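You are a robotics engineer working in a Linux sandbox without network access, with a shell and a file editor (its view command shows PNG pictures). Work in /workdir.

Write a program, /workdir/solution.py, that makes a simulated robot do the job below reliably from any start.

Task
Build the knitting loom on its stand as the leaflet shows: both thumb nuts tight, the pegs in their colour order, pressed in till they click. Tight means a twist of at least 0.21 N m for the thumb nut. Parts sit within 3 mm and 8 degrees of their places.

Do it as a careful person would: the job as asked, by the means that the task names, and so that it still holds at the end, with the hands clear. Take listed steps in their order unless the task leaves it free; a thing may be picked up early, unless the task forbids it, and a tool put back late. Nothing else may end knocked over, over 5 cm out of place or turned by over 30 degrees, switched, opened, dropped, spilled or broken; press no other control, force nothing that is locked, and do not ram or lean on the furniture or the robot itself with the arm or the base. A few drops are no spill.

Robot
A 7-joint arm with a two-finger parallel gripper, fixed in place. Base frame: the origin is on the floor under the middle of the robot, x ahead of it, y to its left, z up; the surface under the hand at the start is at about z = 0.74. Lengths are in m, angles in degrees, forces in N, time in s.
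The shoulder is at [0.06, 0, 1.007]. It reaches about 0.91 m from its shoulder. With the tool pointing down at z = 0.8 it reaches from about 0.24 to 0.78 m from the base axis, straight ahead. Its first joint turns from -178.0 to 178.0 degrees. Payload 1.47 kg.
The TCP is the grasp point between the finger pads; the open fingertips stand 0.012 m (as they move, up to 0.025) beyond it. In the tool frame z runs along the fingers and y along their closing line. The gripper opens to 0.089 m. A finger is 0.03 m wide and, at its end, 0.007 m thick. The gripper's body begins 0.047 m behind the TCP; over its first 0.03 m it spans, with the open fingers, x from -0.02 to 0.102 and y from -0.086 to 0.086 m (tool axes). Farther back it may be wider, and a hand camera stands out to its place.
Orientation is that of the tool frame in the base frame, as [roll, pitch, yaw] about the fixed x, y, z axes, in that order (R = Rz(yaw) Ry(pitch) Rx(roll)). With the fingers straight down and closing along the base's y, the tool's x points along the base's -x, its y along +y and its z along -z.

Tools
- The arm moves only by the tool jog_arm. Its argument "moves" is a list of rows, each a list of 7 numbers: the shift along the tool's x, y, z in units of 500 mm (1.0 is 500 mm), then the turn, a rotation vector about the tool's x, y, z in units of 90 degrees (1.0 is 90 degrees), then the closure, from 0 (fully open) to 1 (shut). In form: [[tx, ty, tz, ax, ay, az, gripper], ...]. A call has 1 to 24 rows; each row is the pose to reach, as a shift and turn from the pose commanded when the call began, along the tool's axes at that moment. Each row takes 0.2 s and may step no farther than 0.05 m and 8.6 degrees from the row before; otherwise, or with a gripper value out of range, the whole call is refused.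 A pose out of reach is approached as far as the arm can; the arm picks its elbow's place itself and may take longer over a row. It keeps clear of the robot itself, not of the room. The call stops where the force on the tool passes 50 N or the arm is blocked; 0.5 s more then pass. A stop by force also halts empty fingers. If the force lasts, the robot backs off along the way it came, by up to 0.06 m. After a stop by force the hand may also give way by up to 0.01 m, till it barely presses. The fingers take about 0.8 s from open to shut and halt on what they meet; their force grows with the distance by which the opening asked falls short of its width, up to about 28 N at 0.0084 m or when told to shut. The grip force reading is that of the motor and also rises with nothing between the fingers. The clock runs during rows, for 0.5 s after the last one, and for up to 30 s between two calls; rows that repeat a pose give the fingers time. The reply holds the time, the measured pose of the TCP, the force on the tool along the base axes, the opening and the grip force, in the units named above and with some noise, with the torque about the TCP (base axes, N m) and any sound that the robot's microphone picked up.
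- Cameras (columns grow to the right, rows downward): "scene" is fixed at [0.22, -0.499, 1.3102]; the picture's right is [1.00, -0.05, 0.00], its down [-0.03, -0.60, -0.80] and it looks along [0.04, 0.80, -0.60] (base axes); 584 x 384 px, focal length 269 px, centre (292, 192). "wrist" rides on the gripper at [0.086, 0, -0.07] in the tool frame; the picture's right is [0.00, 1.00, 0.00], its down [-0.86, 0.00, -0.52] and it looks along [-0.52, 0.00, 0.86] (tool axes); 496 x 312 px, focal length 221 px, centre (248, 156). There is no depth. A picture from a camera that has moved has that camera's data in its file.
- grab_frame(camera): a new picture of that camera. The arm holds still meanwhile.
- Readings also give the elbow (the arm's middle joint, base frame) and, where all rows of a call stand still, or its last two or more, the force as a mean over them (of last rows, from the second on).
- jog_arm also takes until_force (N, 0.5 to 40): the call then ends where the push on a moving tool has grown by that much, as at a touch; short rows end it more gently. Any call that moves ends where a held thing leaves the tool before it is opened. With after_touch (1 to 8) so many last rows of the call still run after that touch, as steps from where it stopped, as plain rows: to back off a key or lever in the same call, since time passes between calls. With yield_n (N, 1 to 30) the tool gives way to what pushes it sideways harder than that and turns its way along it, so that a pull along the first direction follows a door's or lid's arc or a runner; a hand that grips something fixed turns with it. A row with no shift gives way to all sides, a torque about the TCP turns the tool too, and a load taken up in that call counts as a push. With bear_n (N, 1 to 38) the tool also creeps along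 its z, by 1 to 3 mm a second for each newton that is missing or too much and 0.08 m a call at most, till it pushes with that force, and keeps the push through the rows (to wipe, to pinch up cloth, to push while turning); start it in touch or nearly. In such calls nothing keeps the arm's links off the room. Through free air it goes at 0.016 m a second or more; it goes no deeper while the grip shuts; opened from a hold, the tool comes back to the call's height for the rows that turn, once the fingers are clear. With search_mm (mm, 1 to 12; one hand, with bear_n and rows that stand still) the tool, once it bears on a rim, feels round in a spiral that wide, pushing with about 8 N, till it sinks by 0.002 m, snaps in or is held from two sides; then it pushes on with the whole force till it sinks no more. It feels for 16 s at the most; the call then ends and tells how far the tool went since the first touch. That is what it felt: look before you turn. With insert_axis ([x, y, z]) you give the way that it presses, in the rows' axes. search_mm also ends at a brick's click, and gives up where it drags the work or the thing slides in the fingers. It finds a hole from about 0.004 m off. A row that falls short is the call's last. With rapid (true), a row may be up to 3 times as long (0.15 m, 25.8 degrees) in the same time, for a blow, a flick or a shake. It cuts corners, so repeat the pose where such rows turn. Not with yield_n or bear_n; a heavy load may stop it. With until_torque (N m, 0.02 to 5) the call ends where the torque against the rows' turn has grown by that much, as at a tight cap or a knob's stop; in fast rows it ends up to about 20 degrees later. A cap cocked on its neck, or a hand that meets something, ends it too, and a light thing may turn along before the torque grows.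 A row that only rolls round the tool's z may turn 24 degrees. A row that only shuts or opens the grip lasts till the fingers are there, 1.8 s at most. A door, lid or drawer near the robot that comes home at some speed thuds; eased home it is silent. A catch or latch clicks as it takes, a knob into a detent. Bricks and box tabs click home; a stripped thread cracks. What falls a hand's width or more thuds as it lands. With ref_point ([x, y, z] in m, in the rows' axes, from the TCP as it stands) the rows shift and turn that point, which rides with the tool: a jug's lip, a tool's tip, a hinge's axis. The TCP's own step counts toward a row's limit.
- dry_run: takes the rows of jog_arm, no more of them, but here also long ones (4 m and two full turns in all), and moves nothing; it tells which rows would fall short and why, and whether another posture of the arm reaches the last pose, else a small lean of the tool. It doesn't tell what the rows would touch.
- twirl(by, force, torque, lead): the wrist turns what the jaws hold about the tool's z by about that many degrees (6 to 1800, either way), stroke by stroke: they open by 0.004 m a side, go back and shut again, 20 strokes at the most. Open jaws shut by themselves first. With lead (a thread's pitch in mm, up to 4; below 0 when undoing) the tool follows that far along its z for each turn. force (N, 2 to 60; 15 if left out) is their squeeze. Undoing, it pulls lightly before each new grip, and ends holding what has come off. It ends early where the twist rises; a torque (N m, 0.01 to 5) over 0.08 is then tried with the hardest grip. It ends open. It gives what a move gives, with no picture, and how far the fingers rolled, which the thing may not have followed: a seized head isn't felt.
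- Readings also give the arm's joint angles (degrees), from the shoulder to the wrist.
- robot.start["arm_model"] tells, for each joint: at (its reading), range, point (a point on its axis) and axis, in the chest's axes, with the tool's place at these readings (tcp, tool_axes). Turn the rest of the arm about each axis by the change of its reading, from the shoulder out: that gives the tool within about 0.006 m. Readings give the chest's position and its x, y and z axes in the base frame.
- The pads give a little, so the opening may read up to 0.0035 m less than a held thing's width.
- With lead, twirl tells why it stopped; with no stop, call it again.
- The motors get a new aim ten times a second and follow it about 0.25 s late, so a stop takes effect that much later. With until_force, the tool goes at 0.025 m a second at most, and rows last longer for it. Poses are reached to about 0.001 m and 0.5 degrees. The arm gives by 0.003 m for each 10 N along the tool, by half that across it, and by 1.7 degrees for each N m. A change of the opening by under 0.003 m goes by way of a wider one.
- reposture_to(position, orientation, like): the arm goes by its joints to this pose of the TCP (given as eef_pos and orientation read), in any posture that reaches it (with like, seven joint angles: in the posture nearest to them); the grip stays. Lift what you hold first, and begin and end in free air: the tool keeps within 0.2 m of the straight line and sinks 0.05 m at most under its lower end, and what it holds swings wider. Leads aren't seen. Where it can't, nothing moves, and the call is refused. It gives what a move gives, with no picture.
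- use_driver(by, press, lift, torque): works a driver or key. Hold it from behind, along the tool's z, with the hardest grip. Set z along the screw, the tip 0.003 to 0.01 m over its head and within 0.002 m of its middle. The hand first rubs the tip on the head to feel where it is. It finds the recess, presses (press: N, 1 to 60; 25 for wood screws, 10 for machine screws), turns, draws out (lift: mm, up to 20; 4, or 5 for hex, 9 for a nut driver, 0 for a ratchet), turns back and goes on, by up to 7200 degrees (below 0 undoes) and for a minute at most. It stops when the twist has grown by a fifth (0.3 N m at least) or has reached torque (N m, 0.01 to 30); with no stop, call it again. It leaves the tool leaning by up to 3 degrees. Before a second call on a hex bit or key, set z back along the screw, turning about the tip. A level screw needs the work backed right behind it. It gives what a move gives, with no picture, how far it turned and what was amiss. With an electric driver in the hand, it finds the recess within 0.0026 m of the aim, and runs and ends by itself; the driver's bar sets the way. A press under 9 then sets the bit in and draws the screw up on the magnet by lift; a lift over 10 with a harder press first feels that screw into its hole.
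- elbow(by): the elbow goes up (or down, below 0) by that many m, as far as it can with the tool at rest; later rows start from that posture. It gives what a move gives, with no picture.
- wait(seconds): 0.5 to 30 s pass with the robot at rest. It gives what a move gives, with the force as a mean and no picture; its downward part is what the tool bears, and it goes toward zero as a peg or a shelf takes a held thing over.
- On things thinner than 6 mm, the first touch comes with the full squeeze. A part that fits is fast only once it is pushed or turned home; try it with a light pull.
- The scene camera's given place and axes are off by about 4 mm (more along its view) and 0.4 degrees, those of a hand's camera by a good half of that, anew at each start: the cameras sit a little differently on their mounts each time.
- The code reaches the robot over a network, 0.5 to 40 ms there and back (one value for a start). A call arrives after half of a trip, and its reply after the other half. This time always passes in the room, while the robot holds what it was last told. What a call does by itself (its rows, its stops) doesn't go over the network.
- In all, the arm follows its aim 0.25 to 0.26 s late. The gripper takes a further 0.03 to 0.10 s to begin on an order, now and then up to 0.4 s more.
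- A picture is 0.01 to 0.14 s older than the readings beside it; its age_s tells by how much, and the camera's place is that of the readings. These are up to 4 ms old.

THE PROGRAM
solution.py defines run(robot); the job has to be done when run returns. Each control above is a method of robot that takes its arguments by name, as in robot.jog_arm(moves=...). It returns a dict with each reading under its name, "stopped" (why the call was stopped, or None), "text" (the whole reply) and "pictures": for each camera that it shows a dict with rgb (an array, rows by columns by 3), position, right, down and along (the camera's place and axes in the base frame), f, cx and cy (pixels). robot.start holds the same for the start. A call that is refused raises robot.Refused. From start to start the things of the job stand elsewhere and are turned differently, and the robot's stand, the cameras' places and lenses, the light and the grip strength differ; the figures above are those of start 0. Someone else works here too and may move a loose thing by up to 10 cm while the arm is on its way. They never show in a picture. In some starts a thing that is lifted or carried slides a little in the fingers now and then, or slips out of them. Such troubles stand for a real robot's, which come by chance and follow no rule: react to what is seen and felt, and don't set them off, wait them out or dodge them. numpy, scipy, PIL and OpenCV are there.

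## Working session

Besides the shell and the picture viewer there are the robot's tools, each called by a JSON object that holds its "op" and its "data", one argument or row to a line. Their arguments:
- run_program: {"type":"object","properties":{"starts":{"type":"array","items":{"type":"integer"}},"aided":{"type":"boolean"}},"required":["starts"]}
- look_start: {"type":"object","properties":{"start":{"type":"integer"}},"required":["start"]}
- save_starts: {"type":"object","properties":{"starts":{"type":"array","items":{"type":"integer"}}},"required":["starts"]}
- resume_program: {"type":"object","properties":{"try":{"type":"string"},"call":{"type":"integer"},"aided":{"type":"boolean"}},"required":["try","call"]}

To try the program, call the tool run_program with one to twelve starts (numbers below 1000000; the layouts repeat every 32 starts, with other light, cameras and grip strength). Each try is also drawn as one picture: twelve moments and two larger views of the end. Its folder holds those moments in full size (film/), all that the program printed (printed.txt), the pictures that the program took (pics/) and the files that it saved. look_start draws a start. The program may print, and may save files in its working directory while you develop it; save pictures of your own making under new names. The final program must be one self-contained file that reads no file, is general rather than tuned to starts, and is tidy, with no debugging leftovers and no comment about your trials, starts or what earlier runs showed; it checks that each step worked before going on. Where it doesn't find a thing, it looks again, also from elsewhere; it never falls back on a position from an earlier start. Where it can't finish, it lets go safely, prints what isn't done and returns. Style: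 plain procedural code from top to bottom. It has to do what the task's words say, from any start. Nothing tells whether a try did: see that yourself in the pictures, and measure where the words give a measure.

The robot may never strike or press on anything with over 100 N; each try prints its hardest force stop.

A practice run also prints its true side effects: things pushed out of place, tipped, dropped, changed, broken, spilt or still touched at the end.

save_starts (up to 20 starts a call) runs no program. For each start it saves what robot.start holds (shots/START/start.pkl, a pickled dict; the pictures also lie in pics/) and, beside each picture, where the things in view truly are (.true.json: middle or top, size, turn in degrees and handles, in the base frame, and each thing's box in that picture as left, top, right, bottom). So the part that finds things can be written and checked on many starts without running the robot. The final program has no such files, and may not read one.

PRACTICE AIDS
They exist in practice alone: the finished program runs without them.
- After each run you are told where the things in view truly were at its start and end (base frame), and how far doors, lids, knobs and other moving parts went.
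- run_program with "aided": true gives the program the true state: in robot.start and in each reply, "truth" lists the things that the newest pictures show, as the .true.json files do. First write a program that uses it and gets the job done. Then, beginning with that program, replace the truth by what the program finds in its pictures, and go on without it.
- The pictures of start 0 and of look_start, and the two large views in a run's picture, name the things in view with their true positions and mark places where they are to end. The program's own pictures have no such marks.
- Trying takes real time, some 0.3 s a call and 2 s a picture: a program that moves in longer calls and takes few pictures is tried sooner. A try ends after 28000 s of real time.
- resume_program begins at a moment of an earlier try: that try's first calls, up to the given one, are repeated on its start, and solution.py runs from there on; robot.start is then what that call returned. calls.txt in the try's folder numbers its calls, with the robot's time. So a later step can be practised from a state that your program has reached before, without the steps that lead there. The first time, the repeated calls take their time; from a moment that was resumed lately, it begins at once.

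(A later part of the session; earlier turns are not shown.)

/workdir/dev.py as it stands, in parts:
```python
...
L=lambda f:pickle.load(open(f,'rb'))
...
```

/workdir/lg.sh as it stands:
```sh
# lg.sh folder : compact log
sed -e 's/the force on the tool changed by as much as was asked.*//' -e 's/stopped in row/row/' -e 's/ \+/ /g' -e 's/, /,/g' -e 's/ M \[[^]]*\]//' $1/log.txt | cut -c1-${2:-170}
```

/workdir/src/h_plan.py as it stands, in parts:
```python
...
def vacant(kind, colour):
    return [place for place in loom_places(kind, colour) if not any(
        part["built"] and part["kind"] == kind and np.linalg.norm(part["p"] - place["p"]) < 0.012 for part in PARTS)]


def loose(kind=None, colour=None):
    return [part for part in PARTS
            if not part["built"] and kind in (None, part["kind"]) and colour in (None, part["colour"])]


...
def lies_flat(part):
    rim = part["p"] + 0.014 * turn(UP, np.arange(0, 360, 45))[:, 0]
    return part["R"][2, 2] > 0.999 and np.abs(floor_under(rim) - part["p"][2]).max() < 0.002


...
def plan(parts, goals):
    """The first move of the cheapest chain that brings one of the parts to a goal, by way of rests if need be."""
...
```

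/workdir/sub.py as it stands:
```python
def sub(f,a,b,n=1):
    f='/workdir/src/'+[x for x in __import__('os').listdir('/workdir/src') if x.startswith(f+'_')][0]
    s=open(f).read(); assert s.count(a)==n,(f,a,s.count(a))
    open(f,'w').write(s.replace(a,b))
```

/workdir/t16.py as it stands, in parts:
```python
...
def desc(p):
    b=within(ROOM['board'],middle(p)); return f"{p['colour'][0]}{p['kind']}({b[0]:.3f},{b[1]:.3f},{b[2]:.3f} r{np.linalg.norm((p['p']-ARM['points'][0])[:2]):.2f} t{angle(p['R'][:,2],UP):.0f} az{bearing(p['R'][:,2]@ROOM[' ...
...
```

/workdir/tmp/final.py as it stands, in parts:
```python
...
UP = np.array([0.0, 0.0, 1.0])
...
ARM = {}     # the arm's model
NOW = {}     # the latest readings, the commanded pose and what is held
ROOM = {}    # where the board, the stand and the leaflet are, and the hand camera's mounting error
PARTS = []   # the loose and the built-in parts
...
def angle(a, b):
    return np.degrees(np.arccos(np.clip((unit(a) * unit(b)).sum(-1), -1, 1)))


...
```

```bash
cd /workdir && cat src/a_head.py src/j_run.py src/z_dev.py; ls runs/039_start328 | head -20; ls runs/039_start328 | grep '^s' | head -80 | tr '\n' ' '
```

```text
"""Builds the knitting loom: sleeves, ring, thumb nuts, then the pegs in the leaflet's colour order.

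Lengths are in m and angles in degrees. The board frame lies on the table under the middle of the
mat, with u toward the peg racks and v toward the leaflet. A part has a place "p" (the middle of its
lower end as built in) and axes "R" (the third runs from that end to its top).
"""
import functools
import itertools
import re

import cv2
import numpy as np
from scipy import ndimage
from scipy.optimize import least_squares
from scipy.spatial.transform import Rotation

UP = np.array([0.0, 0.0, 1.0])
FULL_OPENING = 0.0888
PAD_HALF = 0.015
WRIST_REACH = 0.73
CAMERA_AT = np.array([0.086, 0.0, -0.07])
CAMERA_AXES = np.array([[0.0, 1.0, 0.0], [-0.85564, 0.0, -0.51758], [-0.51758, 0.0, 0.85564]])

# The kit. Heights on the board count from the table, those of the loom from the stand's top.
MAT_TOP = 0.009
MAT_CHROMA = np.array([0.052, 0.065])
RACK_TOP = 0.022
STAND_TOP = 0.0265
RACK_ROWS = -0.075 + 0.056 * np.arange(4)
RACK_HOLES = np.array([[0.182 + 0.048 * i, v, RACK_TOP] for v in RACK_ROWS for i in range(3)])
ROD_OFFSET = 0.105
ROD_LENGTH = 0.0875
RING_HEIGHT = 0.014
PEG_ANGLES = np.radians(15 + 30 * np.arange(12))
PEG_HOLES = np.stack([0.055 * np.cos(PEG_ANGLES), 0.055 * np.sin(PEG_ANGLES), np.full(12, RING_HEIGHT)], 1)
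PIN_DEPTH = 0.010
PEG_HEAD = 0.041  # the height of a peg's widest part
THREAD_LENGTH = 0.0073
THREAD_PITCH = 1.25  # mm
NUT_TORQUE = 0.3  # N m
COLOURS = ("pink", "teal", "yellow")
STEPS = [("sleeve", "wood"), ("ring", "wood"), ("nut", "yellow")] + [("peg", colour) for colour in COLOURS]
PANEL_AT = np.array([0.134, 0.049, 0.0])  # the leaflet's view from above, on its page
PANEL_SCALE = 0.462

# Round parts as convex pieces, each a list of (height, radius).
PROFILE = {
    "peg": [[(0.0, 0.0022), (0.002, 0.003), (0.010, 0.003)],
            [(0.010, 0.0055), (0.036, 0.0055)],
            [(0.036, 0.0055), (0.041, 0.007), (0.0445, 0.0055), (0.047, 0.002)]],
    "sleeve": [[(0.0, 0.010), (0.055, 0.010)]],
    "nut": [[(0.0, 0.0075), (0.005, 0.0075)], [(0.005, 0.014), (0.014, 0.014)]],
    "rod": [[(0.0, 0.004), (ROD_LENGTH, 0.004)]],
}
LENGTH = {kind: pieces[-1][-1][0] for kind, pieces in PROFILE.items()}
SPACE = {"space": 0.035, "ring space": 0.12}
LEAST_MATCH = {"sleeve": 0.55, "ring": 0.68, "nut": 0.3, "peg": 0.3}  # of a built-in part with its picture

# Holds: how high the fingertips stand on a part gripped from above; heights and leans for other grips.
TIPS_AT = {"peg": (0.016, 0.028), "sleeve": (0.028, 0.040), "nut": (0.004, 0.006)}
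GRIP_AT = {"peg": (0.017, 0.025, 0.040), "sleeve": (0.012, 0.028, 0.043), "nut": (0.0095,)}
LEANS = [side * lean for lean in (15, 30, 45, 60, 70, 90, 110, 120, 135, 150) for side in (1, -1)]
LEAN_COST = {"peg": 10, "sleeve": 90, "nut": 70, "ring": 0}
WIDE_GAP, NARROW_GAP, LEAVE_GAP = 0.010, 0.005, 0.008  # how much wider than a part the fingers open
PUSH_OPENING = 0.007
MOVE_COST = 50
GOOD_ENOUGH = 160

# The first pictures: the board's (u, v) that each aims at, the camera's place from there, and the way of its top.
SURVEY = [((-0.29, -0.02), (0, -0.02, 0.25), None), ((-0.10, -0.11), (0, 0, 0.23), None),
          ((0.06, -0.11), (0, 0, 0.23), None), ((0.22, -0.11), (0, 0, 0.23), None),
          ((0.23, 0.0), (0.08, -0.05, 0.16), 20), ((0.34, -0.02), (0.02, 0, 0.24), None),
          ((0.27, 0.14), (0, -0.02, 0.23), 90), ((0.21, 0.01), (-0.08, 0, 0.17), 170),
          ((0.23, -0.02), (0, -0.15, 0.2), 130), ((0.11, 0.15), (0, -0.03, 0.23), 90),
          ((-0.12, 0.10), (0, -0.02, 0.25), None)]

ARM = {}     # the arm's model
NOW = {}     # the latest readings, the commanded pose and what is held
ROOM = {}    # where the board, the stand and the leaflet are, and the hand camera's mounting error
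PARTS = []   # the loose and the built-in parts


class Trouble(Exception):
    """A step did not work out."""


class GiveUp(Exception):
    """The job can't be finished."""


# ---------------------------------------------------------------- geometry

def unit(v):
    v = np.asarray(v, float)
    return v / np.maximum(np.linalg.norm(v, axis=-1, keepdims=True), 1e-12)


def turn(axis, degrees):
    return Rotation.from_rotvec(np.radians(np.asarray(degrees, float))[..., None] * np.asarray(axis, float)).as_matrix()


def angle(a, b):
    return np.degrees(np.arccos(np.clip((unit(a) * unit(b)).sum(-1), -1, 1)))


def bearing(v):
    return np.degrees(np.arctan2(v[..., 1], v[..., 0]))


def axes_along(axis):
    """Axes whose third is the given one and whose second is level."""
    z = unit(axis)
    y = unit(np.cross(UP, z) + [0, 1e-9, 0])
    return np.stack([np.cross(y, z), y, z], -1)


def grid(*ranges):
    return np.stack(np.meshgrid(*ranges, indexing="ij"), -1).reshape(-1, len(ranges))


def placed(thing, local):
    return thing["p"] + np.asarray(local, float) @ thing["R"].T


def within(thing, points):
    return (np.asarray(points, float) - thing["p"]) @ thing["R"]


def middle(part):
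    return placed(part, [0, 0, LENGTH.get(part["kind"], RING_HEIGHT) / 2])


def outward(point):
    """The level direction from the shoulder to a point."""
    return unit((point - ARM["points"][0]) * [1, 1, 0])


# ---------------------------------------------------------------- the job

def amid_frame(part):
    """What stands around a part by the time it is needed, loose parts aside."""
    count = {"sleeve": 0, "ring": 1}.get(part["kind"], 3)
    frame = [place for step in STEPS[:count] for place in vacant(*step)]
    return obstacles(*loose()) + [body for place in frame for body in part_solids(place)]


def plan_clearing():
    """A move that must be made before the frame goes up: off the stand, or out of a corner. None if there is none."""
    stand = furniture()[3]
    for part in loose():
        later = amid_frame(part)
        on_stand = distance(stand, middle(part)[None] * [1, 1, 0] + stand["p"][2] * UP)[0] < 0
        if not on_stand and (part.get("free") is part["p"] or can_take(part, later, WIDE_GAP)
                             or can_take(part, later, NARROW_GAP, True)):
            part["free"] = part["p"]
            continue
        action = (plan_aside(part, balls([stand["p"]], 0.01)[None])
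                  or plan_freeing(part, obstacles(*loose()) if on_stand else later))
        if action:
            return action
    return None


def plan_step(kind, colour):
    """The next move or push that a step of the leaflet needs, or None."""
    parts = loose(kind, colour)
    action = plan(parts, vacant(kind, colour))
    for part in parts:
        action = action or plan_freeing(part, obstacles(*loose()))
    return action


def fasten(robot):
    """Tightens a nut, or presses home a peg, that is on the loom but not yet fast. Tells whether there was one."""
    for part in PARTS:
        if part["built"] and part["kind"] in ("nut", "peg") and not part["fast"]:
            (tighten if part["kind"] == "nut" else press_home)(robot, part)
            return True
    return False


def inspect(views, kinds):
    """Checks that the views show the built-in parts of some kinds in their places."""
    for part in [part for part in PARTS if part["built"] and part["kind"] in kinds]:
        match, shown = agreement(part, windows(part, views, others_than(part)))
        log("inspect", desc(part), match, shown) #dev
        if match < LEAST_MATCH[part["kind"]] and shown > 0.5:
            lose(part, f"a {part['kind']} isn't in its place on the loom")


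def advance(robot, kind, colour):
    """Makes the next move of a step of the leaflet."""
    if not loose(kind, colour):
        search(robot, None)
        if not loose(kind, colour):
            raise GiveUp(f"a {colour} {kind} is nowhere to be found")
    action = plan_clearing() if len(vacant(*STEPS[0])) == 2 else None
    if action is None and (kind != "peg" or len(vacant("peg", COLOURS[0])) == 4):
        inspect(locate_loom(robot), ("sleeve", "ring"))
    action = action or plan_step(kind, colour)
    if action is None:
        NOW["stuck"] += 1
        if NOW["stuck"] > 3:
            raise GiveUp(f"a {colour} {kind} lies where the fingers can't get at it")
        ROOM["failed"] = []
        for part in loose(kind, colour):
            forget(part)
            search(robot, middle(part))
        raise Trouble(f"there is no way to grip a {colour} {kind}")
    logmove(action) #dev
    NOW.update(known=len(PARTS), target=middle(action["part"]))
    if "shift" in action:
        push(robot, action)
    else:
        take(robot, action["part"], action["take"])
        put(robot, action["goal"])


def build(robot):
    """Works through the leaflet. After a mishap it empties the hand, looks for what is lost and goes on."""
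    troubles, upset = 0, False
    for _ in range(90):
        dump(robot); limits(troubles) #dev
        try:
            if upset:
                empty_hand(robot)
                if len(PARTS) < NOW["known"]:
                    search(robot, NOW["target"])
                upset = False
            if fasten(robot):
                continue
            step = next((step for step in STEPS if vacant(*step)), None)
            if step is None:
                views = locate_loom(robot) + close_look(robot, placed(ROOM["stand"], [0, 0, 0.11]))
                return inspect(views, ("nut", "peg"))
            advance(robot, *step)
        except (Trouble, robot.Refused) as trouble:
            log("TROUBLE", trouble) #dev
            print("Mishap:", trouble)
            troubles, upset = troubles + 1, True
            if troubles > 25:
                break
    raise GiveUp("too much went wrong")


def withdraw(robot):
    """Sets down anything still in the hand, and lifts the hand clear."""
    if NOW["held"]:
        set_down(robot)
    move(robot, NOW["aim"] + 0.05 * UP - 0.02 * outward(NOW["aim"]), until_force=8)


def report():
    if "plan" not in ROOM:
        print("Not done: the loom, as a whole.")
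        return
    for kind, colour in STEPS:
        built = [part for part in PARTS if part["built"] and (part["kind"], part["colour"]) == (kind, colour)]
        left = len(vacant(kind, colour)) + sum(kind in ("nut", "peg") and not part["fast"] for part in built)
        if left:
            print(f"Not done: {left} x {colour} {kind}.")


def run(robot):
    robot = Rec(robot) #dev
    learn_arm(robot.start)
    NOW.update(held=None, grip=0.0, known=0, stuck=0, target=None)
    ROOM["failed"] = []
    note(robot.start)
    try:
        begin(robot) #dev survey(robot)
        build(robot)
        print("The loom is built.")
    except (Trouble, GiveUp, robot.Refused) as trouble:
        print("Stopped:", trouble)
        report()
    finally:
        withdraw(robot)




import pickle, time, os
np.set_printoptions(suppress=True,linewidth=200,precision=4,legacy='1.25')
T0=time.time()
def fmt(a):
    if isinstance(a,np.ndarray): return str(a.round(4 if np.abs(a).max()<1.2 and a.size==3 and np.abs(a).min()>0.74 else 2))
    if isinstance(a,(float,np.floating)): return f'{a:.2f}'
    if isinstance(a,tuple): return '('+' '.join(map(fmt,a))+')'
    return str(a)
def log(*a):
    with open('log.txt','a') as f: print(f"{NOW['reply']['time_s']:.0f}s c{Rec.calls} a{Rec.n-1}",*map(fmt,a),file=f)
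def desc(p):
    b=within(ROOM['board'],middle(p)); return f"{p['colour'][0]}{p['kind']}({b[0]:.3f},{b[1]:.3f},{b[2]:.3f} t{angle(p['R'][:,2],UP):.0f} az{bearing(p['R'][:,2]@ROOM['board']['R']):.0f})"
def st(tag,p=None,d=None):
    r=NOW['reply']; extra=[l[:150] for l in r['text'].split('\n') if l.split(':')[0] not in('time_s','eef_pos','orientation','ft_force','moment','gripper_width','grip_force','joint angles','elbow','chest position','chest axes','mean force') and 'joints allow' not in l and 'truth' not in l]
    log(' ',tag,'' if p is None else ((NOW['p']-p)*1000).round(1),'' if d is None else f'd={d*1000:.1f}','F',r['ft_force'],'M',r['moment'],'w',f"{r['gripper_width']*1000:.1f}",*extra)
def logmove(m):
    if 'shift' in m: log('PUSH',desc(m['part']),m['shift']@ROOM['board']['R']*1000,round(angle(m['R'][:,2],-UP)),f'real {time.time()-T0:.0f}')
    else: h=m['take']['hold']; log('MOVE',desc(m['part']),'lean',h['lean'],'w',round(h['width']*1000),'open',round(m['take']['opening']*1000),'->',desc(m['goal']),'built' if m['goal']['built'] else 'rest',round(m['cost']),f'real {time.time()-T0:.0f}')
def dump(robot):
    pickle.dump((ARM,ROOM,PARTS,{k:v for k,v in NOW.items() if k not in('reply','doubting')}),open(f's{Rec.calls:04d}.pkl','wb'))
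class Rec:
    n=0; calls=0
    def __init__(s,r): s.r=r; s.start=r.start; s.Refused=r.Refused; pickle.dump(r.start,open('start.pkl','wb'))
    def __getattr__(s,k):
        def call(**a):
            Rec.calls+=1; r=getattr(s.r,k)(**a)
            if k=='grab_frame' and a['camera']=='wrist':
                pickle.dump({'c':r['pictures']['wrist'],'truth':r.get('truth'),'now':{k:NOW[k] for k in('p','R','q','opening','held')},'parts':PARTS,'room':ROOM},open(f'a{Rec.n:02d}.pkl','wb')); Rec.n+=1
            return r
        return call
STATE=None; MAXREAL=2400; MAXTROUBLE=3; EXPERIMENT=None
def begin(robot):
    if STATE is None: survey(robot)
    else:
        import base64
        A,R_,P,N=pickle.loads(base64.b64decode(STATE)); ARM.update(A); ROOM.update(R_); PARTS[:]=P; NOW.update(N); note(robot.start,(NOW['aim'],NOW['aim axes'])); Rec.calls=CALL0
    if EXPERIMENT:
        EXPERIMENT(robot); raise GiveUp('experiment over')
def limits(troubles):
    if time.time()-T0>MAXREAL: raise GiveUp('dev time limit')
    if troubles>MAXTROUBLE: raise GiveUp('dev trouble limit')
a00.pkl
a01.pkl
a02.pkl
a03.pkl
a04.pkl
a05.pkl
a06.pkl
a07.pkl
a08.pkl
a09.pkl
a10.pkl
a100.pkl
a101.pkl
a102.pkl
a103.pkl
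a104.pkl
a105.pkl
a106.pkl
a107.pkl
a108.pkl
s0057.pkl s0084.pkl s0110.pkl s0132.pkl s0244.pkl s0265.pkl s0312.pkl s0332.pkl s0363.pkl s0395.pkl s0424.pkl s0453.pkl s0481.pkl s0510.pkl s0539.pkl s0572.pkl s0600.pkl s0632.pkl s0664.pkl s0694.pkl s0726.pkl s0756.pkl s0786.pkl s0815.pkl s0847.pkl s0880.pkl s0909.pkl s0938.pkl s0969.pkl s0999.pkl s1027.pkl s1060.pkl s1090.pkl s1119.pkl s1147.pkl s1179.pkl s1207.pkl s1237.pkl s1257.pkl s1289.pkl s1308.pkl s1343.pkl s1370.pkl s1397.pkl s1423.pkl s1448.pkl s1469.pkl s1497.pkl s1504.pkl s1547.pkl s1571.pkl s1594.pkl s1614.pkl s1634.pkl s1663.pkl s1684.pkl s1710.pkl s1733.pkl s1758.pkl s1785.pkl s1806.pkl s1828.pkl solution.py start.pkl 
```

```bash
cd /workdir && cp -r src old/src_ctx10_start && cat dev.py | head -40; grep -n "def standing" -A14 src/*.py; cat t16.py
```

```text
import sys,pickle,glob,time,json
import numpy as np, cv2
np.set_printoptions(suppress=True,linewidth=200,precision=4)
for f in sorted(glob.glob('/workdir/src/[a-y]_*.py')): exec(compile(open(f).read(),f,'exec'))
L=lambda f:pickle.load(open(f,'rb'))
def bgr(a): return np.clip(a,0,255).astype(np.uint8)[...,::-1].copy()
def tile(ims,cols,name='/workdir/v/a.png',s=1):
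    ims=list(ims)
    while len(ims)%cols: ims.append(ims[0]*0)
    o=np.vstack([np.hstack(ims[k:k+cols]) for k in range(0,len(ims),cols)])
    cv2.imwrite(name,o if s==1 else cv2.resize(o,None,fx=s,fy=s,interpolation=cv2.INTER_AREA if s<1 else cv2.INTER_CUBIC))
def load(folder):
    st=L(folder+'/start.pkl'); learn_arm(st); sc=as_view(st['pictures']['scene']); s=find_stand_roughly(sc); PARTS.clear()
    ROOM.clear(); ROOM.update({'stand':s,'board':{'p':placed(s,[0,-0.05,-STAND_TOP]),'R':s['R']},'scene camera':sc['position'],'mount':np.zeros(6)}); ROOM['page']=page_at(-0.012,0.183,0,0.02)
    NOW.update(held=None); views=[]; T={}
    for f in sorted(glob.glob(folder+'/a*.pkl')):
        d=L(f); NOW.update(d['now']); v=as_view(d['c']); v['open']=1-shadow(v,spread(carried(),NOW['p'][None],NOW['R'][None])[0]).astype(np.float32); views.append(v)
        for t in d['truth'] or []:
            T[t['name'],tuple(np.round(t['centre'],3))]=t
    out=[]
    for t in T.values():
        if not any(o['name']==t['name'] and np.linalg.norm(np.subtract(o['centre'],t['centre']))<.005 for o in out): out.append(t)
    return views,out
SETS=sorted(glob.glob('/workdir/runs/016_start*'))
CLEAN=sorted(glob.glob('/workdir/runs/017_start*'))
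def ready(f):
    V,T=load(f); r=calibrate(V); return [remounted(v,ROOM['mount']) for v in V],T,r
def tpose(t):
    n=t['name']; kind='peg' if 'peg' in n else 'nut' if 'nut' in n else 'sleeve' if 'sleeve' in n else 'ring' if 'ring' in n else None
    return kind,(n.split()[0] if kind=='peg' else 'yellow' if kind=='nut' else 'wood')
def compare(T,verbose=False):
    out=[];E=[]
    for t in T:
        kind,col=tpose(t)
        if kind is None: continue
        c=[p for p in PARTS if p['kind']==kind and p['colour']==col]
        p=min(c,key=lambda p:np.linalg.norm(middle(p)-t['centre']),default=None)
        if p is None or np.linalg.norm(middle(p)-t['centre'])>.01: out.append(f'MISS {col} {kind} {t["centre"]} {t["tilt"]}'); continue
        e=(middle(p)-t['centre'])*1000; tl=angle(p['R'][:,2],UP); dt=tl-t['tilt']
        if kind=='sleeve': dt=min(tl,180-tl)-min(t['tilt'],180-t['tilt'])
src/f_find.py:218:def standing(part, spot):
src/f_find.py-219-    """The poses in which a part may stand on a spot: upright, and a nut also upside down."""
src/f_find.py-220-    poses = [dict(part, p=spot, R=np.eye(3))]
src/f_find.py-221-    return poses + [dict(part, p=spot + LENGTH["nut"] * UP, R=axes_along(-UP))] * (part["kind"] == "nut")
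src/f_find.py-222-
src/f_find.py-223-
src/f_find.py-224-def in_holes(peg):
src/f_find.py-225-    """The poses of a peg in the holes of the racks and the ring."""
src/f_find.py-226-    holders = [(ROOM["board"], RACK_HOLES)] + [(part, PEG_HOLES) for part in PARTS if part["kind"] == "ring"]
src/f_find.py-227-    return [dict(peg, p=p, R=holder["R"], entry=PIN_DEPTH)
src/f_find.py-228-            for holder, holes in holders for p in placed(holder, holes - PIN_DEPTH * UP)]
src/f_find.py-229-
src/f_find.py-230-
src/f_find.py-231-def settled(part, seen):
src/f_find.py-232-    """A part that stands on an end or in a hole, for all the pictures tell, is set so. Gives it and its merit."""
exec(open('dev.py').read())
def setup(n):
    A,R_,P,N=L(f'lay/{n}.pkl'); ARM.update(A); ROOM.clear(); ROOM.update(R_); PARTS[:]=P; NOW.update(N)
def desc(p):
    b=within(ROOM['board'],middle(p)); return f"{p['colour'][0]}{p['kind']}({b[0]:.3f},{b[1]:.3f},{b[2]:.3f} r{np.linalg.norm((p['p']-ARM['points'][0])[:2]):.2f} t{angle(p['R'][:,2],UP):.0f} az{bearing(p['R'][:,2]@ROOM['board']['R']):.0f})"
def why(p):
    H=holds(p['kind']); f=lambda b:min(s['cost'] for s in stances(p,H,b,.005))<np.inf
    return ':'+('T' if f(obstacles(p)) else '-')+('N' if f(obstacles(*loose())) else '-')+('L' if f(obstacles(*PARTS)) else '-')
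STEPS=[('sleeve','wood'),('ring','wood'),('nut','yellow'),('peg','pink'),('peg','teal'),('peg','yellow')]
if __name__=='__main__':
  for n in map(int,sys.argv[1:]):
    setup(n); t0=time.time(); out=[]; bad=[]
    for kind,col in STEPS:
        for k in range(14):
            goals=[g for g in loom_places(kind,col) if not any(p['built'] and np.linalg.norm(p['p']-g['p'])<.005 and p['kind']==kind for p in PARTS)]
            if not goals or not loose(kind,col): break
            m=plan(loose(kind,col),goals)
            if m is None:
                for p,g in zip(loose(kind,col),goals): bad.append(desc(p)+why(p)); p.update(p=g['p'],R=g['R'],built=True)
                break
            g=m['goal']; h=m['take']['hold']
            out.append(f"{kind[0]}{h['lean']}{'e' if h['width']>.04 or (kind=='nut' and h['width']<.02) else ''}{'n' if m['take']['opening']-h['span']<.007 else ''}"+('' if g['built'] else '>R' if g['entry'] else '>S'))
            m['part'].update(p=g['p'],R=g['R'],built=g['built'])
    print(n,f'{time.time()-t0:.0f}s',' '.join(o for o in out if o!='p0'),'BAD' if bad else '',*bad,flush=True)
```

```bash
cd /workdir && cat src/i_do.py
```

```text
# ---------------------------------------------------------------- handling

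def swing(a, b):
    """The least turn that takes direction a to b."""
    return turn(unit(np.cross(a, b)), angle(a, b))


def confirm(robot, part):
    """Checks in a new picture that a part is still in its place, and refines that place."""
    view = take_picture(robot)
    review([view])
    if part["kind"] == "ring":
        fitted, count = fit_holes(part, [view], np.array([0.003, 0.003, 0.0003, 0.003, 0.003, 0.03]))
        there = count >= 3 and agreement(fitted, windows(fitted, [view], others_than(part)))[0] > 0.7
    else:
        seen = windows(part, [view], others_than(part))
        fitted = fit_outline(part, seen, [0.001, 0.001, 1e-5, 1e-4, 1e-4, 0.03], (2.5, 1.2, 0.7, 0.7))
        match, shown = agreement(fitted, seen)
        log("confirm", desc(part), (middle(fitted) - middle(part)) * 1000, angle(fitted["R"][:, 2], part["R"][:, 2]), match, shown) #dev
        there, fitted = (match > 0.5, fitted) if shown > 0.3 else (True, part)
    shift = middle(fitted) - middle(part)
    if not there or np.linalg.norm(shift) > 0.003 or angle(fitted["R"][:, 2], part["R"][:, 2]) > 8:
        forget(part)
    if not all_known() and len(PARTS) < NOW["known"]:
        NOW["doubting"] = [view]
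        raise Trouble("a part is no longer where it was")
    if not part.get("entry"):
        part["p"] = part["p"] + shift / 2


def in_hand():
    """The held part's pose in the base frame."""
    held = NOW["held"]
    return dict(held["part"], p=NOW["p"] + NOW["R"] @ held["p"], R=NOW["R"] @ held["R"])


def check_grip():
    held = NOW["held"]
    if not held["width"] - 0.0045 < NOW["opening"] < held["span"] + 0.002:
        raise Trouble(f"the {held['part']['kind']} isn't in the grip")


def take(robot, part, stance):
    """Grips a part and lifts it."""
    hold, way = stance["hold"], stance["way"]
    set_opening(robot, stance["opening"])
    approach(robot, stance)
    planned = middle(part)
    confirm(robot, part)
    p = stance["p"] + middle(part) - planned
    if stance["opening"] - hold["span"] < WIDE_GAP - 0.001:
        servo(robot, p + way)
    if not move(robot, NOW["aim"] + p + 0.003 * unit(way) - stance["p"] - way, until_force=6):
        st("blocked") #dev
        move(robot, p + way, stance["R"])
        ROOM["failed"].append((stance["p"], stance["R"]))
        lose(part, f"the fingers were stopped on the way to a {part['kind']}")
    move(robot, NOW["aim"] - 0.003 * unit(way), step=0.001, until_force=6)
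    servo(robot, p)
    st("at", p) #dev
    set_opening(robot, 0.0)
    st("shut", p) #dev
    tool = {"p": NOW["p"], "R": NOW["R"]}
    centre, R = within(tool, middle(part)), hold["R"]
    if part["kind"] != "ring":
        axis = part["R"][:, 2] @ tool["R"]
        axis = axis * np.sign(axis @ R[:, 2])
        R = R if hold["span"] == LENGTH[part["kind"]] else swing(R[:, 2], axis * [1, 0, 1]) @ R
    centre[1] = middle(dict(hold, kind=part["kind"]))[1]
    NOW["held"] = dict(hold, part=part, R=R, p=centre - middle({"kind": part["kind"], "p": 0, "R": R}))
    check_grip()
    move(robot, NOW["aim"] + way, step=0.02)
    check_grip()


def see_held(view, floor=None):
    """Corrects the held part's pose from a picture; floor is the height of what it stands on, if it does."""
    held, tool = NOW["held"], {"p": NOW["p"], "R": NOW["R"]}
    part = dict(held["part"], p=held["p"], R=held["R"])
    view = dict(view, position=within(tool, view["position"]), axes=view["axes"] @ tool["R"],
                open=np.ones_like(view["open"]))
    if part["kind"] == "ring":
        fitted, count = fit_holes(part, [view], np.array([0.003, 0.001, 0.003, 0.02, 0.05, 0.03]))
        good = count >= 4
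    else:
        behind = [dict(other, p=within(tool, other["p"]), R=tool["R"].T @ other["R"])
                  for other in fixtures() + PARTS if other is not held["part"]]
        level = {"p": within(tool, np.r_[NOW["p"][:2], floor or 0]), "R": tool["R"].T}
        floors = [solid(level, [0, 0, -0.1], [0.3, 0.3, 0.1])] if floor else []
        seen = windows(part, [view], behind)
        fitted = fit_outline(part, seen, [0.0005, 0.0003, 0.0005, 0.01, 0.01, 0.01], (2.5, 2.5, 1.2, 0.7, 0.7), floors)
        count = agreement(part, seen)[0], *agreement(fitted, seen)
        good = count[1] > 0.6 and count[2] > 0.4
    log("held", count, (fitted["p"] - part["p"]) * 1000, angle(fitted["R"][:, 2], part["R"][:, 2])) #dev
    if good and (part["kind"] == "ring" or floor):
        held.update(p=fitted["p"], R=fitted["R"])


def pose_for(goal, R):
    """The tool's pose, with axes near R, that puts the held part at a goal."""
    held = NOW["held"]
    if goal["kind"] == "ring":
        R = max(symmetries(goal) @ held["R"].T, key=lambda axes: np.trace(axes.T @ R))
    else:
        R = swing(R @ held["R"][:, 2], goal["R"][:, 2] * np.sign(goal["R"][:, 2] @ R @ held["R"][:, 2])) @ R
    return middle(goal) - R @ middle(dict(held, kind=goal["kind"])), R


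def hover_over(robot, goal):
    """Carries the held part over a goal and looks at both. Gives the stance and the goal as it is now."""
    for attempt in range(3):
        stance = leaving(goal, [NOW["held"]], obstacles(NOW["held"]["part"]))[0]
        if "hold" not in stance:
            raise Trouble(f"the {goal['kind']} can't be put there in this grip")
        approach(robot, stance)
        view = take_picture(robot)
        check_grip()
        see_held(view)
        if not goal["built"]:
            return stance, goal
        stand, match, shown = fit_stand([view], 0.001)
        off = np.linalg.norm(placed(stand, within(ROOM["stand"], goal["p"])) - goal["p"])
        log("hover stand", off * 1000, match, shown) #dev
        if attempt > 0 or shown < 0.1 or (match > 0.8 and off < 0.003):
            if goal["kind"] == "peg":
                track_ring([view], 0.001)
            return stance, loom_places(goal["kind"], goal["colour"])[goal["number"]]
        locate_loom(robot)
        goal = loom_places(goal["kind"], goal["colour"])[goal["number"]]


def above(goal):
    """How far the held part is over its seat."""
    return middle(in_hand())[2] - middle(goal)[2]


def enter(robot, goal, axes):
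    """Lowers the held part onto its rod or into its hole, feeling and looking for the way if it stands on the rim.

    Tells whether it went in at once and came to bear there."""
    entry, pressed = goal["entry"], goal["built"] and goal["kind"] == "peg"
    enough = entry - (0.003 if pressed else 0.0045)
    for _ in range(5):
        p, R = pose_for(goal, axes)
        p, smooth = p + (entry + 0.003) * UP, False
        if move(robot, p, R, until_force=5):
            servo(robot, p)
            st("over", p) #dev
            free = move(robot, NOW["aim"] - 0.011 * UP, step=0.001, until_force=6 if pressed else 4)
            smooth = (not free or NOW["reply"]["ft_force"][2] > 3) and above(goal) < enough
            st("down", p, entry - above(goal)) #dev
            for limit in (np.inf, entry - 0.001):
                if enough < above(goal) < limit:
                    feel_down(robot)
                    st("feel", p, entry - above(goal)) #dev
        check_grip()
        if above(goal) < enough:
            return smooth
        see_held(take_picture(robot), goal["p"][2] + entry)
        move(robot, NOW["aim"] + 0.007 * UP)
    raise Trouble(f"the {goal['kind']} doesn't go in")


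def lower(robot, goal, rest):
    """Lets the held part down till it bears, which it should do that far over its seat."""
    for _ in range(6):
        if above(goal) - rest > 0.006:
            move(robot, NOW["aim"] - (above(goal) - rest - 0.004) * UP, until_force=6)
        depth = np.clip(above(goal) - rest + 0.003, 0.002, 0.01)
        free = move(robot, NOW["aim"] - depth * UP, step=0.001, until_force=4)
        st("lower", pose_for(goal, NOW["R"])[0], above(goal) - rest) #dev
        check_grip()
        if above(goal) - rest < (0.001 if free else 0.007) or not (free or goal["entry"]):
            return
        if not free:
            feel_down(robot)
            st("feel", pose_for(goal, NOW["R"])[0], above(goal) - rest) #dev
    raise Trouble(f"the {goal['kind']} sticks on its way down")


def push_on(robot):
    """Pushes a little farther if the hand doesn't yet bear firmly on a peg."""
    force = NOW["reply"]["ft_force"][2]
    if force < 11:
        move(robot, NOW["aim"] - 0.003 * UP, step=0.001, until_force=15 - force)
        st("more") #dev


def ease_off(robot):
    force = NOW["reply"]["ft_force"][2]
    if force > 5:
        move(robot, NOW["aim"] + 0.0002 * force * UP)


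def insert_peg(robot, goal, stance):
    """Presses the held peg into its hole. Where that is in doubt, it must withstand a light pull."""
    NOW["clicked"] = False
    smooth = enter(robot, goal, stance["R"])
    if not stance.get("cramped"):
        move(robot, NOW["aim"] - (above(goal) + 0.007) * UP, step=0.001, until_force=15)
        st("press", None, above(goal)) #dev
        push_on(robot)
    ease_off(robot)
    if not (NOW["clicked"] or smooth) and move(robot, NOW["aim"] + 0.012 * UP, step=0.001, until_force=4):
        raise Trouble("the peg doesn't take hold in its hole")


def put(robot, goal):
    """Brings the held part to a goal, lets go of it there and lifts the hand."""
    part = NOW["held"]["part"]
    stance, goal = hover_over(robot, goal)
    top, pressed = NOW["aim"][2], goal["built"] and goal["kind"] == "peg"
    try:
        if pressed:
            insert_peg(robot, goal, stance)
        else:
            if goal["entry"]:
                enter(robot, goal, stance["R"])
            else:
                p, R = pose_for(goal, stance["R"])
                move(robot, p + 0.005 * UP, R, until_force=5)
            lower(robot, goal, THREAD_LENGTH if goal["built"] and goal["kind"] == "nut" else 0)
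            ease_off(robot)
        part.update({key: goal[key] for key in ("p", "R", "built", "entry")}, fast=pressed and NOW["clicked"], turned=0)
        set_opening(robot, stance["opening"])
        st("open") #dev
        NOW["held"] = None
        if goal["built"]:
            ROOM["failed"] = []
    finally:
        move(robot, np.r_[NOW["aim"][:2], top], step=0.03)
    if not goal["entry"]:
        forget(part)
        search(robot, middle(goal))


def push(robot, shove):
    """Shoves a part along, and finds it again."""
    part, way, gone = shove["part"], unit(shove["shift"]), 0.0
    set_opening(robot, shove["opening"])
    approach(robot, shove)
    confirm(robot, part)
    move(robot, shove["p"] + 0.3 * shove["way"], until_force=5)
    servo(robot, shove["p"] + 0.3 * shove["way"])
    if move(robot, NOW["aim"] - 0.3 * shove["way"], step=0.003, until_force=5):
        servo(robot, shove["p"])
        st("plough", shove["p"]) #dev
        move(robot, NOW["aim"] + shove["shift"], step=0.004, until_force=7)
        st("pushed", shove["p"] + shove["shift"]) #dev
        gone = (NOW["p"] - shove["p"]) @ way
        move(robot, NOW["aim"] - 0.003 * way)
    move(robot, NOW["aim"] + shove["way"])
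    ROOM["failed"].append((shove["p"], shove["R"]))
    forget(part)
    search(robot, middle(part) + gone * way)
    if gone < 0.005:
        raise Trouble(f"a {part['kind']} can't be pushed")


def come_over(robot, part, options, opening):
    """Brings the fingers over a built-in part and checks that it is there. Gives the tool's place for a hold."""
    locate_loom(robot)
    stance = min(stances(dict(part, rise=0.02), options, obstacles(part), NARROW_GAP),
                 key=lambda stance: stance["cost"] + abs(stance.get("hold", {}).get("lean", 0)))
    if "hold" not in stance:
        raise Trouble(f"the {part['kind']} on the loom is out of reach")
    set_opening(robot, opening)
    approach(robot, stance)
    match, shown = agreement(part, windows(part, [take_picture(robot)], others_than(part)))
    log("come over", stance["hold"]["lean"], match, shown) #dev
    if match < 0.4 and shown > 0.3:
        lose(part, f"a {part['kind']} isn't where it was put")
    return stance["p"]


def press_home(robot, peg):
    """Presses on the head of a peg that stands in its hole, with a fingertip, till it clicks."""
    tip, lift = np.array([0, 0.0035, reach_of_tips(0)]), 0.009
    leaned = [(lean, turn([0, 1, 0], 180 + lean)) for lean in (0, 12, -12, 22, -22)]
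    options = [{"p": tip - (LENGTH["peg"] + lift) * R[:, 2], "R": R, "width": 0, "span": 0, "lean": lean}
               for lean, R in leaned]
    p, NOW["clicked"] = come_over(robot, peg, options, 0.0), False
    if move(robot, p, until_force=6):
        servo(robot, p)
    left = lift
    for _ in range(4):
        limit = max(30 - NOW["reply"]["ft_force"][2], 5)
        free = move(robot, NOW["aim"] - (max(left, 0) + 0.005) * UP, step=0.001, until_force=limit)
        st("thumb", p - lift * UP) #dev
        left = NOW["p"][2] - p[2] + lift
        peg["fast"] = NOW["clicked"] or (not free and abs(left + 0.001) < 0.0013)  # It may have clicked before.
        if peg["fast"] or left < -0.003:
            break
    if NOW["clicked"]:
        push_on(robot)
    move(robot, NOW["aim"] + 0.04 * UP)
    if not peg["fast"]:
        peg["built"] = False
        raise Trouble("the peg doesn't click in")


def tighten(robot, nut):
    """Runs a nut down its thread until the twist is there."""
    seat, hold = loom_places("nut", "yellow")[0]["p"][2], holds("nut")[0]
    nut["p"] = np.r_[nut["p"][:2], seat + max(THREAD_LENGTH - nut["turned"] / 360000 * THREAD_PITCH, 0)]
    p = come_over(robot, nut, [hold], hold["span"] + LEAVE_GAP)
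    if move(robot, p, until_force=6):
        servo(robot, p)
        for _ in range(4):
            reply = note(robot.twirl(by=900, lead=THREAD_PITCH, torque=NUT_TORQUE, force=30))
            st("twirl", p) #dev
            NOW["grip"] = 1 - NOW["opening"] / FULL_OPENING
            nut["turned"] += abs(float(reply["fingers rolled"]))
            if "rose to the torque" in reply["text"] and nut["turned"] > 1400:
                nut.update(fast=True, p=np.r_[nut["p"][:2], seat])
                break
    move(robot, NOW["aim"] + 0.025 * UP - 0.001 * outward(nut["p"]))
    if not nut["fast"]:
        raise Trouble("the nut doesn't come tight")


def set_down(robot):
    """Lowers what the hand holds straight down till it bears, lets go and lifts the hand. Gives the place."""
    where, top = middle(in_hand()), max(NOW["aim"][2], ROOM["board"]["p"][2] + 0.1)
    if NOW["opening"] > 0.004:
        move(robot, NOW["aim"] - (where[2] - ROOM["board"]["p"][2]) * UP, until_force=4)
    set_opening(robot, NOW["held"]["span"] + LEAVE_GAP)
    forget(NOW["held"]["part"])
    NOW["held"] = None
    move(robot, np.r_[NOW["aim"][:2], top])
    return np.r_[where[:2], floor_under(where[None])[0] + 0.01]


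def empty_hand(robot):
    """Puts down whatever the hand still holds, and looks for it if it is lost."""
    if NOW["held"] and NOW["opening"] > 0.004:
        move(robot, NOW["aim"] + 0.03 * UP)
        for goal in rest_places(NOW["held"]["part"], steady=False):
            try:
                check_grip()
                return put(robot, goal)
            except Trouble:
                if NOW["held"] is None:
                    return
    if NOW["held"]:
        search(robot, set_down(robot))
```

```bash
cd /workdir && export OMP_NUM_THREADS=1 && ls lay | wc -l && (python3 t16.py $(seq 0 15) > tmp/t16_before_a.txt 2>&1 & python3 t16.py $(seq 16 31) > tmp/t16_before_b.txt 2>&1; wait) 
python3 - <<'E'
from sub import sub
sub('h','''def can_take(part, bodies, gap, fine=False):''','''def barred(sources, places):
    """Endless costs for the moves that aren't made: a nut goes onto its rod only from lying flat."""
    askew = [source["kind"] == "nut" and not lies_flat(source) for source in sources]
    return np.where(np.outer(askew, [place["built"] for place in places]), np.inf, 0.0)


def can_take(part, bodies, gap, fine=False):''')
sub('h','''            for _ in range(3):
                ahead = np.minimum(ahead, (costs + extra + (costs + ahead[:, None]).min(0)).min(1))
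            totals = first[:, None] + costs + ahead[:, None]
            for part, total in zip(parts, totals):
                if kind == "nut" and goals[0]["built"] and not lies_flat(part):
                    total[:len(goals)] = np.inf
''','''            between = (costs[:, None] + extra + costs).min(2) + barred(places, places)
            for _ in range(3):
                ahead = np.minimum(ahead, (between + ahead).min(1))
            totals = first[:, None] + costs + (ahead + barred(parts, places))[..., None]
''')
E
(python3 t16.py $(seq 0 15) > tmp/t16_after_a.txt 2>&1 & python3 t16.py $(seq 16 31) > tmp/t16_after_b.txt 2>&1; wait)
cat tmp/t16_before_[ab].txt | sed 's/ [0-9]*s / /' > tmp/b.txt; cat tmp/t16_after_[ab].txt | sed 's/ [0-9]*s / /' > tmp/a.txt; diff tmp/b.txt tmp/a.txt; wc -l tmp/a.txt; cut -c1-120 tmp/a.txt | head -40
cat > t50.py <<'E'
exec(open('t16.py').read().split("if __name__")[0])
for f in sys.argv[1:]:
    A,R_,P,N=L(f); ARM.update(A); ROOM.clear(); ROOM.update(R_); PARTS[:]=P; NOW.update(N); NOW['held']=None
    print(f,[desc(p) for p in loose('nut')])
    for k in range(6):
        if not vacant('nut','yellow') or not loose('nut'): break
        t0=time.time(); m=plan(loose('nut','yellow'),vacant('nut','yellow'))
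        if m is None: print('  none'); break
        g=m['goal']; h=m['take']['hold']
        print('  ',desc(m['part']),'lean',h['lean'],'w',round(h['width']*1000),'tool tilt',angle(m['take']['R'][:,2],-UP).round(),'->',desc(g),g['built'],round(m['cost']),f'{time.time()-t0:.0f}s')
        m['part'].update(p=g['p'],R=g['R'],built=g['built'])
E
python3 t50.py runs/039_start328/s0332.pkl runs/039_start328/s0363.pkl runs/039_start328/s0395.pkl
```

```text
24
Still running in the background as job /tmp/bash_jobs.1000/94920dcc265a (pid 12567).
```

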